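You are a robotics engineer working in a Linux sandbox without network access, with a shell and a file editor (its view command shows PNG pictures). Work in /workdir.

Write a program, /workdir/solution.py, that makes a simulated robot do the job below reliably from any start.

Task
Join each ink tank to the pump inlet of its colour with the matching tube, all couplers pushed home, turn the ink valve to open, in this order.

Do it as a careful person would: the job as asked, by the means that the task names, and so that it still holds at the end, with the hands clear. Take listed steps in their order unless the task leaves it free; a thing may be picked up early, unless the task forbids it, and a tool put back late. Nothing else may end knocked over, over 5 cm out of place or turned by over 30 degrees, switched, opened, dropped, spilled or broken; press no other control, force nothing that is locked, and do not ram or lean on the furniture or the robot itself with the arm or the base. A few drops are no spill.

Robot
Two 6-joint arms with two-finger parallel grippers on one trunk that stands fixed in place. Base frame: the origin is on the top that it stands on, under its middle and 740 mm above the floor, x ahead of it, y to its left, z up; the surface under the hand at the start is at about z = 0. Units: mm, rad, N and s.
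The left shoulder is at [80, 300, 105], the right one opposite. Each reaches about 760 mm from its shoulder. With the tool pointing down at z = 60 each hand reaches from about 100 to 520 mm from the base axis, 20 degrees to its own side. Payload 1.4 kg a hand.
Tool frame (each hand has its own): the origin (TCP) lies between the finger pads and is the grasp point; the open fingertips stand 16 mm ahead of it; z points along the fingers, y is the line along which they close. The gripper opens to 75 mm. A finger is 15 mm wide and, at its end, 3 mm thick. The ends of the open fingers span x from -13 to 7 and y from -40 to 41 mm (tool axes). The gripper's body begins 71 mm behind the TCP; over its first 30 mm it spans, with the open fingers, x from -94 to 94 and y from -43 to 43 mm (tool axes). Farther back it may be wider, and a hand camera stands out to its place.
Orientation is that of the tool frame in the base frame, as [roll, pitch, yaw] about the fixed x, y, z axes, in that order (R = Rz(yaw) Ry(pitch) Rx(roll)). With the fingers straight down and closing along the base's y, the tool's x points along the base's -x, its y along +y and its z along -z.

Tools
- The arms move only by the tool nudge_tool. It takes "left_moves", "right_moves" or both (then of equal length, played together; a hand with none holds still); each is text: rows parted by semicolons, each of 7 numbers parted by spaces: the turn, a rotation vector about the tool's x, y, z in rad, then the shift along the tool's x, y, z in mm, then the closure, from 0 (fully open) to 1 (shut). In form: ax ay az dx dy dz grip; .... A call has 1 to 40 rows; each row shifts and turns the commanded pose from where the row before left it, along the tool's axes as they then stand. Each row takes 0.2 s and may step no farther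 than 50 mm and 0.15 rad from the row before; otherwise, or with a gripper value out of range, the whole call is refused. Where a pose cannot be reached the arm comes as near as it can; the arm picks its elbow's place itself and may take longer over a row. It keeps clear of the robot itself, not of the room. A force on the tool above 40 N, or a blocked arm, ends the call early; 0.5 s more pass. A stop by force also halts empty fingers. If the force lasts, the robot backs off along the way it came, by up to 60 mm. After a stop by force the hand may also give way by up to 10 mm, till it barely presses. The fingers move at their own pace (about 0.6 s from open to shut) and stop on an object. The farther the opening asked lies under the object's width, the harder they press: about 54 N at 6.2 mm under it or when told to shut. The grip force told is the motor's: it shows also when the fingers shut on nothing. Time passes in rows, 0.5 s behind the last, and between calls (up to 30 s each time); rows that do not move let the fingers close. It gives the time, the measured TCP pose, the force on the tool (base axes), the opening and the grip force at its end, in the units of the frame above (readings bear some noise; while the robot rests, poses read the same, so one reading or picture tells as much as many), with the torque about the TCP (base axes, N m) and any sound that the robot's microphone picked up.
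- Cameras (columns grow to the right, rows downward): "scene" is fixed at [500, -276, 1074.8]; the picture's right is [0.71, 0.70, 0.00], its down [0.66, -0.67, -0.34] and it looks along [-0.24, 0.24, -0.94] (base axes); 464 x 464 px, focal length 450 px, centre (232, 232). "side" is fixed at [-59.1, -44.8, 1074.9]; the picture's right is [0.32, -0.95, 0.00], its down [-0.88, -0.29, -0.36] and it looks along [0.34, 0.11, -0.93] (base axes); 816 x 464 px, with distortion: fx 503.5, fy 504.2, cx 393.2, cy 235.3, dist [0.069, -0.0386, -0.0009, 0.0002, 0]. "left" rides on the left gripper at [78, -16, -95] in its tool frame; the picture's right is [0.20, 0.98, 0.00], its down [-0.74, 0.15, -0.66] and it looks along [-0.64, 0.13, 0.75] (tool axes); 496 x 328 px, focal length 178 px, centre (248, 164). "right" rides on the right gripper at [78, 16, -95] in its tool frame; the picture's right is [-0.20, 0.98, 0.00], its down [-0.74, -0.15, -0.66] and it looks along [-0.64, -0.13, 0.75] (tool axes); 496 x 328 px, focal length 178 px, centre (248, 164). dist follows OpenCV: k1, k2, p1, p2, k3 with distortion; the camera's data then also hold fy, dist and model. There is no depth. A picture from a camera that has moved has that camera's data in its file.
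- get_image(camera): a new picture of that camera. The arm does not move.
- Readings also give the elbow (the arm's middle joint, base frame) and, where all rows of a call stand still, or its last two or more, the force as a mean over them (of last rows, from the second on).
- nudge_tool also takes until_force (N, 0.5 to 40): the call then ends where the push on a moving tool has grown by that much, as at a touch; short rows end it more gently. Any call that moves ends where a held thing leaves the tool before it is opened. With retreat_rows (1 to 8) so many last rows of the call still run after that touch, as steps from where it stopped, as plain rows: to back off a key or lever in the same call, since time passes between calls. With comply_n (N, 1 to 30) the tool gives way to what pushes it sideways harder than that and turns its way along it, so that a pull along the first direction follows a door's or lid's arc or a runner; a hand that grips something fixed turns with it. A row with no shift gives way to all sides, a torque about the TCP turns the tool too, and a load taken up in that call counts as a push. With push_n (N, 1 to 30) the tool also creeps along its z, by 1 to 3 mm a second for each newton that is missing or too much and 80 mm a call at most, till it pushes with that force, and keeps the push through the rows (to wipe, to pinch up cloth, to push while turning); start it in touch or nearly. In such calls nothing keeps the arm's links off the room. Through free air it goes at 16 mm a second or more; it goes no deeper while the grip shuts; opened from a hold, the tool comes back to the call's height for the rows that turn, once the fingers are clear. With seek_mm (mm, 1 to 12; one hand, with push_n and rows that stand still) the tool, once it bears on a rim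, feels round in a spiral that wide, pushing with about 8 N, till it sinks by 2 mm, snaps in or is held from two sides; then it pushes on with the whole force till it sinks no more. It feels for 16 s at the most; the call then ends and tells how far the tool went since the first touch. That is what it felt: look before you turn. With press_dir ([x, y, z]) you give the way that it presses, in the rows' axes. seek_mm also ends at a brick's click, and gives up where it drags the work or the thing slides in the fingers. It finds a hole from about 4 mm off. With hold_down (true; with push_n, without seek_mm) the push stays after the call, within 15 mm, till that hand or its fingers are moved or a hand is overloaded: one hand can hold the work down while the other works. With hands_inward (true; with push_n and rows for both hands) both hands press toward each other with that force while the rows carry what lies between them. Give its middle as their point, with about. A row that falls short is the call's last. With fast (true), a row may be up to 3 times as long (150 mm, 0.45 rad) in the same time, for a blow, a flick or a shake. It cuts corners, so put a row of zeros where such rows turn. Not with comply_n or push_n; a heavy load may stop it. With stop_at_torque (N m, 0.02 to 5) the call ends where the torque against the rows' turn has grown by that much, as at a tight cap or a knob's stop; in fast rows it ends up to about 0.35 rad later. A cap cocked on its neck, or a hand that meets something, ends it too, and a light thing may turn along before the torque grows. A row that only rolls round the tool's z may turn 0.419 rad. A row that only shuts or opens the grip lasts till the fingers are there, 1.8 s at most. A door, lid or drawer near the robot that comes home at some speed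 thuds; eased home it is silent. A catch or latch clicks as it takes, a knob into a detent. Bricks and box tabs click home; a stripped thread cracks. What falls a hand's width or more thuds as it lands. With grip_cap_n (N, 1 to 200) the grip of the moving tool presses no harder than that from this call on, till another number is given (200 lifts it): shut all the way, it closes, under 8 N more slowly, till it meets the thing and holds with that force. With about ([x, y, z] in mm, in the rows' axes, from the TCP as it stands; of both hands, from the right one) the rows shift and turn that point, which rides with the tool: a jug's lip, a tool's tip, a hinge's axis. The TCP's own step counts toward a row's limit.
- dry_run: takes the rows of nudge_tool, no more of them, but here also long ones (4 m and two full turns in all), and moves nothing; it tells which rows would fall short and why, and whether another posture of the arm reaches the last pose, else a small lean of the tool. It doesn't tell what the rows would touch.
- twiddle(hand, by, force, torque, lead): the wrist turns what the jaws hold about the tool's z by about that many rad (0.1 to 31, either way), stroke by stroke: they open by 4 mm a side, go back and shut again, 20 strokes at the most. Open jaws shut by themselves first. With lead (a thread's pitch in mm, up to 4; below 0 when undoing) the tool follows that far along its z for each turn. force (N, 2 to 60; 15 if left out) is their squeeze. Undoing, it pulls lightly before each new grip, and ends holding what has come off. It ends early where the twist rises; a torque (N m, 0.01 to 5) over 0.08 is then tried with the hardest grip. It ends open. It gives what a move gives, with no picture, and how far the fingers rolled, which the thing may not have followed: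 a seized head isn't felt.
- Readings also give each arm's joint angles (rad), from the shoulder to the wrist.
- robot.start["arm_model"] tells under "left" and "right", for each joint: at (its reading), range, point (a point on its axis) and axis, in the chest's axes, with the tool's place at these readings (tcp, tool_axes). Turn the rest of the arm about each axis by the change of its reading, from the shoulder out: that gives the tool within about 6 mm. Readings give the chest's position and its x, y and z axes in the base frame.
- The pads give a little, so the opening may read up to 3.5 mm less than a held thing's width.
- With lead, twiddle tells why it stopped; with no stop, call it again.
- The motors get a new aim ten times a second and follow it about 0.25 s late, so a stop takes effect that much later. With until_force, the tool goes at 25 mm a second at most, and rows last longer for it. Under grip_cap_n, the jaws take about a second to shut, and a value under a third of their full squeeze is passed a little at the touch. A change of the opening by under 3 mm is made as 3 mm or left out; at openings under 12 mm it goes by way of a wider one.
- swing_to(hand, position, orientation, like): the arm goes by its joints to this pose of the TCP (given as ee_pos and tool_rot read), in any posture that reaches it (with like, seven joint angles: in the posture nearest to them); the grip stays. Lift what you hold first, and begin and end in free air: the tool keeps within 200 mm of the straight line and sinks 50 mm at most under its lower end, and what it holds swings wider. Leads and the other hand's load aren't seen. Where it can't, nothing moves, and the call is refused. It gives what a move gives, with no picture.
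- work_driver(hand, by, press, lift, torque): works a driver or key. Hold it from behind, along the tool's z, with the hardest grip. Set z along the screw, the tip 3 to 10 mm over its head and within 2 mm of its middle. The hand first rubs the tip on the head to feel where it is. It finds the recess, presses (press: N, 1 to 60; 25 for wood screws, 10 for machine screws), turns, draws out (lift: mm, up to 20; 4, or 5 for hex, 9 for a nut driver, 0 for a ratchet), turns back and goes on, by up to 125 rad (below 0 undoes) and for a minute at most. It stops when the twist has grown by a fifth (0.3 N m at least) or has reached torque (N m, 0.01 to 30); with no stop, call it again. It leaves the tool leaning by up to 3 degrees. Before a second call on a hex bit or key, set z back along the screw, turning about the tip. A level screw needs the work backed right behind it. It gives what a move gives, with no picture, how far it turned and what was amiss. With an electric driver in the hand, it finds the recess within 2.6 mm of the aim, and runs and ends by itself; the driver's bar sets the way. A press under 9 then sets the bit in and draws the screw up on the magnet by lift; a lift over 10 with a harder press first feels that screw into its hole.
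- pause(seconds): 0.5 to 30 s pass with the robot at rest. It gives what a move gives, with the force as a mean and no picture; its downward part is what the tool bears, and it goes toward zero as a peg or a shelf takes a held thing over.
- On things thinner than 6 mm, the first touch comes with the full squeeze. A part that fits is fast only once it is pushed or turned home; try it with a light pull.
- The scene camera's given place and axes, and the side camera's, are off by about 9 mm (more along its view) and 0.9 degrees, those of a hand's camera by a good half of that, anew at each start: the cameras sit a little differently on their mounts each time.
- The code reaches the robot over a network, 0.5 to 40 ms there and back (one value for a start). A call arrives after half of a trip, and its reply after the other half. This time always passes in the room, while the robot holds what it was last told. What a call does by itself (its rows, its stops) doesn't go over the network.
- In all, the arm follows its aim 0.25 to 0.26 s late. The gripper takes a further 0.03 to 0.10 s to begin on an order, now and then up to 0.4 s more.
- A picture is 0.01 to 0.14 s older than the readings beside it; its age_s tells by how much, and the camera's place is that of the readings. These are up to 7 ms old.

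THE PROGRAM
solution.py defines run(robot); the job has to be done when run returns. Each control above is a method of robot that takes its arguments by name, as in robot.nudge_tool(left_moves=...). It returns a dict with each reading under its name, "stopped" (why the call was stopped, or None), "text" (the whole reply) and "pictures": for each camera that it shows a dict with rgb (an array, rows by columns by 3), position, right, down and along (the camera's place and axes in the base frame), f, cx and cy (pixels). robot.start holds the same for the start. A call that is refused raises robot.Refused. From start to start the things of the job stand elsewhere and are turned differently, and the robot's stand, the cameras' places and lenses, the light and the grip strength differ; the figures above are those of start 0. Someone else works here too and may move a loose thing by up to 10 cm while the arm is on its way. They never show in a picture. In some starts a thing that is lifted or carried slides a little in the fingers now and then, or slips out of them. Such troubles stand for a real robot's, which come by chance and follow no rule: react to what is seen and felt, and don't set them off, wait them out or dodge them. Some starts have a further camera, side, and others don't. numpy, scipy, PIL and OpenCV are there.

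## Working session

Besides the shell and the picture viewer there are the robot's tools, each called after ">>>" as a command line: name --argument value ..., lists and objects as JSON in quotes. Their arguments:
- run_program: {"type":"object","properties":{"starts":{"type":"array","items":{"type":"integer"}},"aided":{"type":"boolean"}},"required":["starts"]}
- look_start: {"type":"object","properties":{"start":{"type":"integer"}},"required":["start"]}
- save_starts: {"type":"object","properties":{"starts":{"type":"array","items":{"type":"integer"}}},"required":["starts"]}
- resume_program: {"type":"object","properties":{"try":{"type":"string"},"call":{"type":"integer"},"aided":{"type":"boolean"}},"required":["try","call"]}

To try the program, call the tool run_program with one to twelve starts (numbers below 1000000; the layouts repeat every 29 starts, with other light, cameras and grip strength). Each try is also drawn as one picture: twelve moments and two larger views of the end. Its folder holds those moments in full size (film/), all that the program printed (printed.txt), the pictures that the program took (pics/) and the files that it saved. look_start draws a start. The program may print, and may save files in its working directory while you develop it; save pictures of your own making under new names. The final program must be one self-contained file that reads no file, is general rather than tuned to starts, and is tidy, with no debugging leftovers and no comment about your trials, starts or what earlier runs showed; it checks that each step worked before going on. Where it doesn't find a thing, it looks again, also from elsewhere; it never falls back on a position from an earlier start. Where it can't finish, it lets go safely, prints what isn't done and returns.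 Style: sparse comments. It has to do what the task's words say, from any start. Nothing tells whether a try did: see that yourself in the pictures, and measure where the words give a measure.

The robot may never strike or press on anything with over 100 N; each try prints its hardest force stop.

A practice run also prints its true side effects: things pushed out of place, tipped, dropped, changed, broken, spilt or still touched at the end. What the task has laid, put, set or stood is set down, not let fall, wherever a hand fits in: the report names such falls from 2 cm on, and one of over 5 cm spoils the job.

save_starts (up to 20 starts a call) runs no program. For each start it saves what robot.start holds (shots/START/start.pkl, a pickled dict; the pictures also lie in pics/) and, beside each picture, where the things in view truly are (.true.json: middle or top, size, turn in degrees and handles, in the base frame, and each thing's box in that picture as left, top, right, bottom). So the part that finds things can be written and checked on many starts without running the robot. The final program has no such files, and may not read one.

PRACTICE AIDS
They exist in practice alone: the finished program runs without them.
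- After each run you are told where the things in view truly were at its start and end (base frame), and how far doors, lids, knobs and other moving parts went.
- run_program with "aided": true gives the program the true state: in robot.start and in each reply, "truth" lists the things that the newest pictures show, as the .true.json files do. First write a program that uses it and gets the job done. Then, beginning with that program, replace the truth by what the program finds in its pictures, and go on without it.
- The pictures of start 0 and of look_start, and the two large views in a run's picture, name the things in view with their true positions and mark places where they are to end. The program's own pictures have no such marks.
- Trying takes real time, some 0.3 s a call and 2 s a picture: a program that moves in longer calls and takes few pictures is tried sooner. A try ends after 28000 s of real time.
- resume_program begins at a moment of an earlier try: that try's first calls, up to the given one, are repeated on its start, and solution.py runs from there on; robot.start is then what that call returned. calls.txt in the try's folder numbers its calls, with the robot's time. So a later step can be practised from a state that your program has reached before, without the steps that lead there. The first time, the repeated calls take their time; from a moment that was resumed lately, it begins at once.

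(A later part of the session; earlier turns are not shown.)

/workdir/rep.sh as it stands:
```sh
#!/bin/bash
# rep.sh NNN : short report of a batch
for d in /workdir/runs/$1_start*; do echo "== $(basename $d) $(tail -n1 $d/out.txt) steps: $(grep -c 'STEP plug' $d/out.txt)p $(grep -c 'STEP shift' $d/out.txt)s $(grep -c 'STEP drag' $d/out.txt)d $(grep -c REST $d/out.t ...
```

>>> run_program --starts '[15,18,19,20,21,22,23,24]'

```text
start 15: the program ran to its end; ended at 1437 s after 1117 calls; force stops 0; side effects: none; picture: runs/035_start15/film.png
truly, at the start (base frame, mm): magenta ink tube middle [293.0, 326.0, 3.0]; magenta coupler middle [392.0, 363.0, 8.0], turned -87.0 degrees; magenta coupler middle [395.0, 299.0, 8.0], turned -87.0 degrees; cyan ink tube middle [271.0, 154.0, 4.0]; cyan coupler middle [356.0, 224.0, 7.0], turned -66.0 degrees; cyan coupler middle [371.0, 166.0, 7.0], turned -66.0 degrees; white ink tube middle [274.0, 72.0, 5.0]; white coupler middle [378.0, 72.0, 7.0], turned -104.0 degrees; white coupler middle [362.0, 12.0, 7.0], turned -110.0 degrees; black ink tube middle [258.0, -70.0, 3.0]; black coupler middle [364.0, -59.0, 8.0], turned -101.0 degrees; black coupler middle [351.0, -121.0, 8.0], turned -101.0 degrees; yellow ink tube middle [222.0, -193.0, 3.0]; yellow coupler middle [324.0, -165.0, 8.0], turned -92.0 degrees; yellow coupler middle [322.0, -229.0, 8.0], turned -92.0 degrees; green ink tube middle [208.0, -350.0, 3.0]
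truly, at the end (base frame, mm): magenta ink tube middle [331.0, 89.0, 23.0]; magenta coupler middle [422.0, 170.0, 45.0], turned -90.0 degrees; magenta coupler middle [422.0, 10.0, 45.0], turned -90.0 degrees; cyan ink tube middle [345.0, 166.0, 33.0]; cyan coupler middle [422.0, 290.0, 45.0], turned -90.0 degrees; cyan coupler middle [422.0, 50.0, 45.0], turned -90.0 degrees; white ink tube middle [337.0, -103.0, 21.0]; white coupler middle [422.0, -70.0, 45.0], turned -91.0 degrees; white coupler middle [422.0, -190.0, 45.0], turned -91.0 degrees; black ink tube middle [328.0, 161.0, 23.0]; black coupler middle [422.0, 230.0, 45.0], turned -90.0 degrees; black coupler middle [422.0, 90.0, 45.0], turned -90.0 degrees; yellow ink tube middle [362.0, -170.0, 30.0]; yellow coupler middle [422.0, -30.0, 45.0], turned -90.0 degrees; yellow coupler middle [422.0, -310.0, 45.0], turned -91.0 degrees; green ink tube middle [328.0, -179.0, 24.0]
Trying again: the cyan coupler does not go in.
Trying again: the left arm was stopped: stopped in row 3 (left hand): the arm was blocked; the commanded pose is now the measured one.
Trying again: the hand would touch a tank.

start 18: the program ran to its end; ended at 1126 s after 853 calls; force stops 0; side effects: none; picture: runs/035_start18/film.png
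truly, at the start (base frame, mm): magenta ink tube middle [169.0, 321.0, 3.0]; magenta coupler middle [273.0, 299.0, 8.0], turned -120.0 degrees; magenta coupler middle [241.0, 243.0, 8.0], turned -120.0 degrees; cyan ink tube middle [256.0, 106.0, 3.0]; cyan coupler middle [329.0, 183.0, 8.0], turned -61.0 degrees; cyan coupler middle [358.0, 126.0, 8.0], turned -59.0 degrees; white ink tube middle [217.0, 34.0, 6.0]; white coupler middle [312.0, 83.0, 7.0], turned -80.0 degrees; white coupler middle [323.0, 18.0, 8.0], turned -80.0 degrees; black ink tube middle [278.0, -31.0, 3.0]; black coupler middle [381.0, -52.0, 8.0], turned -119.0 degrees; black coupler middle [351.0, -108.0, 8.0], turned -119.0 degrees; yellow ink tube middle [268.0, -227.0, 3.0]; yellow coupler middle [359.0, -173.0, 8.0], turned -77.0 degrees; yellow coupler middle [373.0, -235.0, 8.0], turned -77.0 degrees; green ink tube middle [268.0, -378.0, 3.0]
truly, at the end (base frame, mm): magenta ink tube middle [331.0, 88.0, 23.0]; magenta coupler middle [422.0, 170.0, 45.0], turned -90.0 degrees; magenta coupler middle [422.0, 10.0, 45.0], turned -90.0 degrees; cyan ink tube middle [347.0, 171.0, 27.0]; cyan coupler middle [422.0, 290.0, 45.0], turned -90.0 degrees; cyan coupler middle [422.0, 50.0, 45.0], turned -91.0 degrees; white ink tube middle [387.0, -139.0, 26.0]; white coupler middle [422.0, -70.0, 45.0], turned -90.0 degrees; white coupler middle [422.0, -190.0, 44.0], turned -90.0 degrees; black ink tube middle [328.0, 162.0, 24.0]; black coupler middle [422.0, 230.0, 45.0], turned -90.0 degrees; black coupler middle [422.0, 90.0, 45.0], turned -90.0 degrees; yellow ink tube middle [375.0, -171.0, 37.0]; yellow coupler middle [422.0, -30.0, 45.0], turned -89.0 degrees; yellow coupler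 middle [422.0, -310.0, 45.0], turned -91.0 degrees; green ink tube middle [329.0, -179.0, 21.0]
Trying again: the black tube is not where it was seen.
Trying again: the black tube is not where it was seen.

start 19: the program ran to its end; ended at 979 s after 748 calls; force stops 0; side effects: none; picture: runs/035_start19/film.png
truly, at the start (base frame, mm): magenta ink tube middle [257.0, 356.0, 3.0]; magenta coupler middle [359.0, 386.0, 8.0], turned -92.0 degrees; magenta coupler middle [357.0, 322.0, 8.0], turned -92.0 degrees; cyan ink tube middle [279.0, 184.0, 3.0]; cyan coupler middle [384.0, 199.0, 8.0], turned -99.0 degrees; cyan coupler middle [374.0, 136.0, 8.0], turned -99.0 degrees; white ink tube middle [239.0, 37.0, 3.0]; white coupler middle [337.0, 76.0, 8.0], turned -86.0 degrees; white coupler middle [342.0, 12.0, 8.0], turned -86.0 degrees; black ink tube middle [243.0, -91.0, 3.0]; black coupler middle [331.0, -32.0, 8.0], turned -74.0 degrees; black coupler middle [349.0, -93.0, 8.0], turned -74.0 degrees; yellow ink tube middle [234.0, -215.0, 3.0]; yellow coupler middle [329.0, -167.0, 8.0], turned -81.0 degrees; yellow coupler middle [339.0, -230.0, 8.0], turned -81.0 degrees; green ink tube middle [228.0, -327.0, 3.0]
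truly, at the end (base frame, mm): magenta ink tube middle [331.0, 89.0, 23.0]; magenta coupler middle [422.0, 170.0, 44.0], turned -90.0 degrees; magenta coupler middle [422.0, 10.0, 45.0], turned -90.0 degrees; cyan ink tube middle [345.0, 171.0, 32.0]; cyan coupler middle [422.0, 290.0, 45.0], turned -90.0 degrees; cyan coupler middle [422.0, 50.0, 45.0], turned -90.0 degrees; white ink tube middle [326.0, -132.0, 24.0]; white coupler middle [422.0, -70.0, 45.0], turned -89.0 degrees; white coupler middle [422.0, -190.0, 45.0], turned -90.0 degrees; black ink tube middle [328.0, 161.0, 23.0]; black coupler middle [422.0, 230.0, 45.0], turned -90.0 degrees; black coupler middle [422.0, 90.0, 45.0], turned -90.0 degrees; yellow ink tube middle [361.0, -170.0, 33.0]; yellow coupler middle [422.0, -30.0, 45.0], turned -90.0 degrees; yellow coupler middle [422.0, -310.0, 45.0], turned -91.0 degrees; green ink tube middle [328.0, -179.0, 24.0]

start 20: the program ran to its end; ended at 801 s after 610 calls; force stops 0; side effects: none; picture: runs/035_start20/film.png
truly, at the start (base frame, mm): magenta ink tube middle [172.0, 318.0, 3.0]; magenta coupler middle [277.0, 303.0, 8.0], turned -116.0 degrees; magenta coupler middle [249.0, 245.0, 8.0], turned -116.0 degrees; cyan ink tube middle [220.0, 203.0, 3.0]; cyan coupler middle [323.0, 239.0, 8.0], turned -95.0 degrees; cyan coupler middle [317.0, 175.0, 8.0], turned -95.0 degrees; white ink tube middle [254.0, 36.0, 3.0]; white coupler middle [342.0, 95.0, 8.0], turned -74.0 degrees; white coupler middle [360.0, 34.0, 8.0], turned -74.0 degrees; black ink tube middle [269.0, -62.0, 3.0]; black coupler middle [368.0, -23.0, 8.0], turned -86.0 degrees; black coupler middle [373.0, -87.0, 8.0], turned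 -86.0 degrees; yellow ink tube middle [212.0, -247.0, 3.0]; yellow coupler middle [282.0, -167.0, 8.0], turned -59.0 degrees; yellow coupler middle [315.0, -222.0, 8.0], turned -59.0 degrees; green ink tube middle [244.0, -393.0, 3.0]
truly, at the end (base frame, mm): magenta ink tube middle [330.0, 90.0, 23.0]; magenta coupler middle [422.0, 170.0, 45.0], turned -90.0 degrees; magenta coupler middle [422.0, 10.0, 45.0], turned -90.0 degrees; cyan ink tube middle [347.0, 168.0, 25.0]; cyan coupler middle [422.0, 290.0, 45.0], turned -90.0 degrees; cyan coupler middle [422.0, 50.0, 45.0], turned -90.0 degrees; white ink tube middle [326.0, -130.0, 26.0]; white coupler middle [422.0, -70.0, 45.0], turned -90.0 degrees; white coupler middle [422.0, -190.0, 44.0], turned -90.0 degrees; black ink tube middle [328.0, 162.0, 24.0]; black coupler middle [422.0, 230.0, 45.0], turned -90.0 degrees; black coupler middle [422.0, 90.0, 45.0], turned -90.0 degrees; yellow ink tube middle [361.0, -170.0, 32.0]; yellow coupler middle [422.0, -30.0, 45.0], turned -89.0 degrees; yellow coupler middle [422.0, -310.0, 45.0], turned -91.0 degrees; green ink tube middle [328.0, -178.0, 24.0]

start 21: the program ran to its end; ended at 859 s after 665 calls; force stops 0; side effects: none; picture: runs/035_start21/film.png
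truly, at the start (base frame, mm): magenta ink tube middle [279.0, 261.0, 3.0]; magenta coupler middle [341.0, 347.0, 8.0], turned -54.0 degrees; magenta coupler middle [379.0, 295.0, 8.0], turned -54.0 degrees; cyan ink tube middle [211.0, 163.0, 3.0]; cyan coupler middle [306.0, 209.0, 8.0], turned -82.0 degrees; cyan coupler middle [315.0, 145.0, 8.0], turned -82.0 degrees; white ink tube middle [223.0, 69.0, 3.0]; white coupler middle [328.0, 62.0, 8.0], turned -111.0 degrees; white coupler middle [305.0, 3.0, 8.0], turned -111.0 degrees; black ink tube middle [214.0, -73.0, 3.0]; black coupler middle [317.0, -50.0, 8.0], turned -95.0 degrees; black coupler middle [312.0, -113.0, 8.0], turned -95.0 degrees; yellow ink tube middle [278.0, -187.0, 3.0]; yellow coupler middle [377.0, -149.0, 8.0], turned -87.0 degrees; yellow coupler middle [380.0, -213.0, 8.0], turned -87.0 degrees; green ink tube middle [253.0, -369.0, 3.0]
truly, at the end (base frame, mm): magenta ink tube middle [330.0, 93.0, 25.0]; magenta coupler middle [422.0, 170.0, 45.0], turned -91.0 degrees; magenta coupler middle [422.0, 10.0, 45.0], turned -90.0 degrees; cyan ink tube middle [347.0, 171.0, 26.0]; cyan coupler middle [422.0, 290.0, 45.0], turned -90.0 degrees; cyan coupler middle [422.0, 50.0, 45.0], turned -91.0 degrees; white ink tube middle [326.0, -132.0, 24.0]; white coupler middle [422.0, -70.0, 45.0], turned -89.0 degrees; white coupler middle [422.0, -190.0, 45.0], turned -90.0 degrees; black ink tube middle [328.0, 162.0, 24.0]; black coupler middle [422.0, 230.0, 45.0], turned -90.0 degrees; black coupler middle [422.0, 90.0, 45.0], turned -90.0 degrees; yellow ink tube middle [361.0, -170.0, 32.0]; yellow coupler middle [422.0, -30.0, 45.0], turned -89.0 degrees; yellow coupler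 middle [422.0, -310.0, 45.0], turned -90.0 degrees; green ink tube middle [328.0, -179.0, 24.0]

start 22: the program ran to its end; ended at 1082 s after 833 calls; force stops 0; side effects: none; picture: runs/035_start22/film.png
truly, at the start (base frame, mm): magenta ink tube middle [202.0, 354.0, 3.0]; magenta coupler middle [302.0, 318.0, 8.0], turned -128.0 degrees; magenta coupler middle [263.0, 267.0, 8.0], turned -128.0 degrees; cyan ink tube middle [240.0, 185.0, 3.0]; cyan coupler middle [344.0, 201.0, 8.0], turned -99.0 degrees; cyan coupler middle [334.0, 138.0, 8.0], turned -99.0 degrees; white ink tube middle [282.0, 16.0, 3.0]; white coupler middle [366.0, 81.0, 8.0], turned -70.0 degrees; white coupler middle [388.0, 21.0, 8.0], turned -70.0 degrees; black ink tube middle [288.0, -104.0, 3.0]; black coupler middle [385.0, -60.0, 8.0], turned -83.0 degrees; black coupler middle [392.0, -124.0, 8.0], turned -83.0 degrees; yellow ink tube middle [253.0, -210.0, 3.0]; yellow coupler middle [357.0, -190.0, 8.0], turned -97.0 degrees; yellow coupler middle [350.0, -253.0, 8.0], turned -97.0 degrees; green ink tube middle [277.0, -342.0, 3.0]
truly, at the end (base frame, mm): magenta ink tube middle [331.0, 89.0, 24.0]; magenta coupler middle [422.0, 170.0, 45.0], turned -89.0 degrees; magenta coupler middle [422.0, 10.0, 45.0], turned -90.0 degrees; cyan ink tube middle [347.0, 169.0, 26.0]; cyan coupler middle [422.0, 290.0, 45.0], turned -90.0 degrees; cyan coupler middle [422.0, 50.0, 45.0], turned -90.0 degrees; white ink tube middle [326.0, -132.0, 24.0]; white coupler middle [422.0, -70.0, 45.0], turned -90.0 degrees; white coupler middle [422.0, -190.0, 44.0], turned -90.0 degrees; black ink tube middle [330.0, 156.0, 25.0]; black coupler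 middle [422.0, 230.0, 44.0], turned -89.0 degrees; black coupler middle [422.0, 90.0, 45.0], turned -90.0 degrees; yellow ink tube middle [362.0, -170.0, 31.0]; yellow coupler middle [422.0, -30.0, 45.0], turned -90.0 degrees; yellow coupler middle [422.0, -310.0, 45.0], turned -90.0 degrees; green ink tube middle [328.0, -178.0, 24.0]
Trying again: the hand would touch a tank.

start 23: the program ran to its end; ended at 938 s after 716 calls; force stops 0; side effects: none; picture: runs/035_start23/film.png
truly, at the start (base frame, mm): magenta ink tube middle [260.0, 275.0, 3.0]; magenta coupler middle [338.0, 347.0, 8.0], turned -65.0 degrees; magenta coupler middle [365.0, 289.0, 8.0], turned -65.0 degrees; cyan ink tube middle [183.0, 106.0, 3.0]; cyan coupler middle [262.0, 177.0, 8.0], turned -66.0 degrees; cyan coupler middle [288.0, 119.0, 8.0], turned -66.0 degrees; white ink tube middle [285.0, 32.0, 3.0]; white coupler middle [363.0, 104.0, 8.0], turned -65.0 degrees; white coupler middle [390.0, 46.0, 8.0], turned -65.0 degrees; black ink tube middle [265.0, -99.0, 3.0]; black coupler middle [335.0, -20.0, 8.0], turned -59.0 degrees; black coupler middle [368.0, -75.0, 8.0], turned -59.0 degrees; yellow ink tube middle [204.0, -145.0, 5.0]; yellow coupler middle [309.0, -131.0, 7.0], turned -99.0 degrees; yellow coupler middle [298.0, -193.0, 7.0], turned -100.0 degrees; green ink tube middle [258.0, -273.0, 3.0]
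truly, at the end (base frame, mm): magenta ink tube middle [330.0, 93.0, 26.0]; magenta coupler middle [422.0, 169.0, 45.0], turned -88.0 degrees; magenta coupler middle [422.0, 10.0, 45.0], turned -90.0 degrees; cyan ink tube middle [347.0, 171.0, 27.0]; cyan coupler middle [422.0, 290.0, 45.0], turned -90.0 degrees; cyan coupler middle [422.0, 50.0, 45.0], turned -90.0 degrees; white ink tube middle [326.0, -131.0, 24.0]; white coupler middle [422.0, -70.0, 45.0], turned -89.0 degrees; white coupler middle [422.0, -190.0, 45.0], turned -90.0 degrees; black ink tube middle [328.0, 162.0, 24.0]; black coupler middle [422.0, 230.0, 45.0], turned -90.0 degrees; black coupler middle [422.0, 90.0, 45.0], turned -90.0 degrees; yellow ink tube middle [361.0, -170.0, 32.0]; yellow coupler middle [422.0, -30.0, 45.0], turned -89.0 degrees; yellow coupler middle [422.0, -310.0, 45.0], turned -90.0 degrees; green ink tube middle [328.0, -179.0, 24.0]

start 24: the program ran to its end; ended at 2071 s after 1550 calls; force stops 0; side effects: ink green tube a is still touched; ink yellow tube is still touched; ink green tube is still touched; picture: runs/035_start24/film.png
truly, at the start (base frame, mm): magenta ink tube middle [220.0, 312.0, 3.0]; magenta coupler middle [286.0, 394.0, 8.0], turned -57.0 degrees; magenta coupler middle [321.0, 341.0, 8.0], turned -57.0 degrees; cyan ink tube middle [217.0, 218.0, 3.0]; cyan coupler middle [318.0, 248.0, 8.0], turned -91.0 degrees; cyan coupler middle [317.0, 185.0, 8.0], turned -91.0 degrees; white ink tube middle [282.0, 131.0, 3.0]; white coupler middle [388.0, 138.0, 8.0], turned -104.0 degrees; white coupler middle [373.0, 75.0, 8.0], turned -104.0 degrees; black ink tube middle [275.0, -31.0, 3.0]; black coupler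 middle [362.0, 29.0, 8.0], turned -73.0 degrees; black coupler middle [381.0, -32.0, 8.0], turned -73.0 degrees; yellow ink tube middle [276.0, -143.0, 4.0]; yellow coupler middle [366.0, -88.0, 7.0], turned -75.0 degrees; yellow coupler middle [381.0, -150.0, 7.0], turned -78.0 degrees; green ink tube middle [255.0, -218.0, 5.0]
truly, at the end (base frame, mm): magenta ink tube middle [331.0, 139.0, 24.0]; magenta coupler middle [422.0, 220.0, 45.0], turned -90.0 degrees; magenta coupler middle [422.0, 60.0, 45.0], turned -91.0 degrees; cyan ink tube middle [347.0, 219.0, 26.0]; cyan coupler middle [422.0, 340.0, 45.0], turned -90.0 degrees; cyan coupler middle [422.0, 100.0, 45.0], turned -90.0 degrees; white ink tube middle [327.0, -80.0, 21.0]; white coupler middle [422.0, -20.0, 45.0], turned -90.0 degrees; white coupler middle [422.0, -140.0, 45.0], turned -90.0 degrees; black ink tube middle [328.0, 212.0, 24.0]; black coupler middle [422.0, 280.0, 45.0], turned -90.0 degrees; black coupler middle [422.0, 140.0, 45.0], turned -91.0 degrees; yellow ink tube middle [388.0, -116.0, 47.0]; yellow coupler middle [421.0, 19.0, 45.0], turned -89.0 degrees; yellow coupler middle [420.0, -259.0, 45.0], turned -92.0 degrees; green ink tube middle [349.0, -101.0, 31.0]
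Trying again: the left arm was stopped: out of reach.
Trying again: the yellow coupler does not go in.
Trying again: the right arm was stopped: stopped in row 3 (right hand): the held thing left the tool; the commanded pose is now the measured one.
```

```bash
cd /workdir; ./rep.sh 035; grep "LOST\|FOUND\|STEP pull\|STEP unplug" runs/035*/out.txt | cut -c1-100
```

```text
== 035_start15 [1117] END 2367 cpu 118 MB 336 steps: 15p 0s 7d 4r touches 26
[724] TROUBLE the cyan coupler does not go in
[868]    STOP stopped in row 3 (left hand): the arm was blocked; the commanded pose is now the measured one False [-49.2 299.5  37
[870] TROUBLE the left arm was stopped: stopped in row 3 (left hand): the arm was blocked; the commanded pose is now the measured 
[1032] TROUBLE the hand would touch a tank
-1.0 -1.0 -1.0 -1.25 -1.0 -1.0 -1.0 -0.75 -1.0 0.0* -1.5* -0.75 L-89 L-180 
== 035_start18 [853] END 1787 cpu 96 MB 241 steps: 12p 0s 6d 4r touches 20
[53] TROUBLE the black tube is not where it was seen
[82] TROUBLE the black tube is not where it was seen
-1.25 -1.0 -1.0 -1.25 -1.5 -1.5 -1.0* -0.75 -0.5 0.25* -1.75* -0.75 L-89 L-180 
== 035_start19 [748] END 1478 cpu 90 MB 334 steps: 12p 0s 4d 1r touches 14
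-1.75 -0.75 0.0 -1.25 -1.25 -1.0 -1.25 -0.75 -0.75 0.0* -0.5 -0.5 L-89 L-180 
== 035_start20 [610] END 1195 cpu 64 MB 240 steps: 12p 0s 1d 3r touches 14
-1.25 -0.75 -0.75 -0.75 -1.25 0.0 -0.75 -1.25 -1.0 0.25* -0.75* -0.75 L-89 L-180 
== 035_start21 [665] END 1344 cpu 73 MB 242 steps: 12p 0s 3d 1r touches 15
-1.25 -1.25 -0.75 -1.25 -1.5 -1.0 -1.0 -1.25 -0.75 -0.75* 0.0 0.25 L-90 L-180 
== 035_start22 [833] END 1595 cpu 99 MB 239 steps: 13p 0s 6d 4r touches 15
[531] TROUBLE the hand would touch a tank
-1.25 -0.25 -1.25 -1.5 -1.25 -1.25 -1.25 -2.25 -1.25 0.25 -1.75* -0.5 L-89 L-180 
== 035_start23 [716] END 1400 cpu 80 MB 241 steps: 12p 0s 4d 3r touches 16
-1.75 -0.5 -0.75 -1.75 -1.5 -1.5 -1.25 -1.5 -1.5 0.0 -1.75* -1.5 L-89 L-180 
== 035_start24 [1552] END 3302 cpu 171 MB 335 steps: 15p 2s 9d 3r touches 30
[1081]    STOP pening: 74.9
[1085] TROUBLE the left arm was stopped: out of reach
[1212] TROUBLE the yellow coupler does not go in
[1332]    STOP stopped in row 3 (right hand): the held thing left the tool; the commanded pose is now the measured one False [-238
[1334] TROUBLE the right arm was stopped: stopped in row 3 (right hand): the held thing left the tool; the commanded pose is now t
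[1552] FAILED cap

runs/035_start15/out.txt:[862] STEP unplug left cyan [-14.  300.   44.8] yaw 0 pit 0.0 q 0.00 to 300
runs/035_start15/out.txt:[906] LOST 0
runs/035_start24/out.txt:[663] STEP pull left green [-171.7   -5.3    7.5] yaw -139 pit -0.0 q 3.05 
runs/035_start24/out.txt:[846] STEP unplug right green [ -14.  -240.    44.8] yaw 0 pit 0.0 q 0.00 t
runs/035_start24/out.txt:[1071] STEP unplug left green [ -14.  -100.    44.8] yaw 0 pit 0.0 q 0.00 t
runs/035_start24/out.txt:[1113] LOST 6
runs/035_start24/out.txt:[1390] STEP pull right green [-272.2 -108.7    7.5] yaw -11 pit -0.0 q 2.32
runs/035_start24/out.txt:[1490] STEP pull right green [-195.1 -256.7    7.8] yaw 51 pit 0.1 q 5.25 t
```

```bash
cd /workdir; wc -l src/*.py; ls runs | tail -12; cat build.sh; cat rep.sh
```

```text
   257 src/a_geom.py
   280 src/b_view.py
   499 src/c_coupler.py
   279 src/d_arm.py
   758 src/e_job.py
  2073 total
034_start14
034_start15
034_start16
034_start17
035_start15
035_start18
035_start19
035_start20
035_start21
035_start22
035_start23
035_start24
#!/bin/bash
# build.sh [final | experiment.py]
cd /workdir
if [ "$1" = final ]; then cat src/*.py | grep -v '#dbg$' > solution.py; else cat src/*.py dev.py $1 > solution.py; fi
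python3 -m py_compile solution.py && wc -l solution.py
#!/bin/bash
# rep.sh NNN : short report of a batch
for d in /workdir/runs/$1_start*; do echo "== $(basename $d) $(tail -n1 $d/out.txt) steps: $(grep -c 'STEP plug' $d/out.txt)p $(grep -c 'STEP shift' $d/out.txt)s $(grep -c 'STEP drag' $d/out.txt)d $(grep -c REST $d/out.txt)r touches $(grep -c ' touch ' $d/out.txt)"; grep "TROUBLE\|STOP\|FAILED\|Error" $d/out.txt | cut -c1-130; grep " seat " $d/out.txt | awk '{printf "%s%s ", $5, ($6>0?"*":"")}'; grep " lever " $d/out.txt | awk '{printf "L%.0f ", $3}'; echo; done
```

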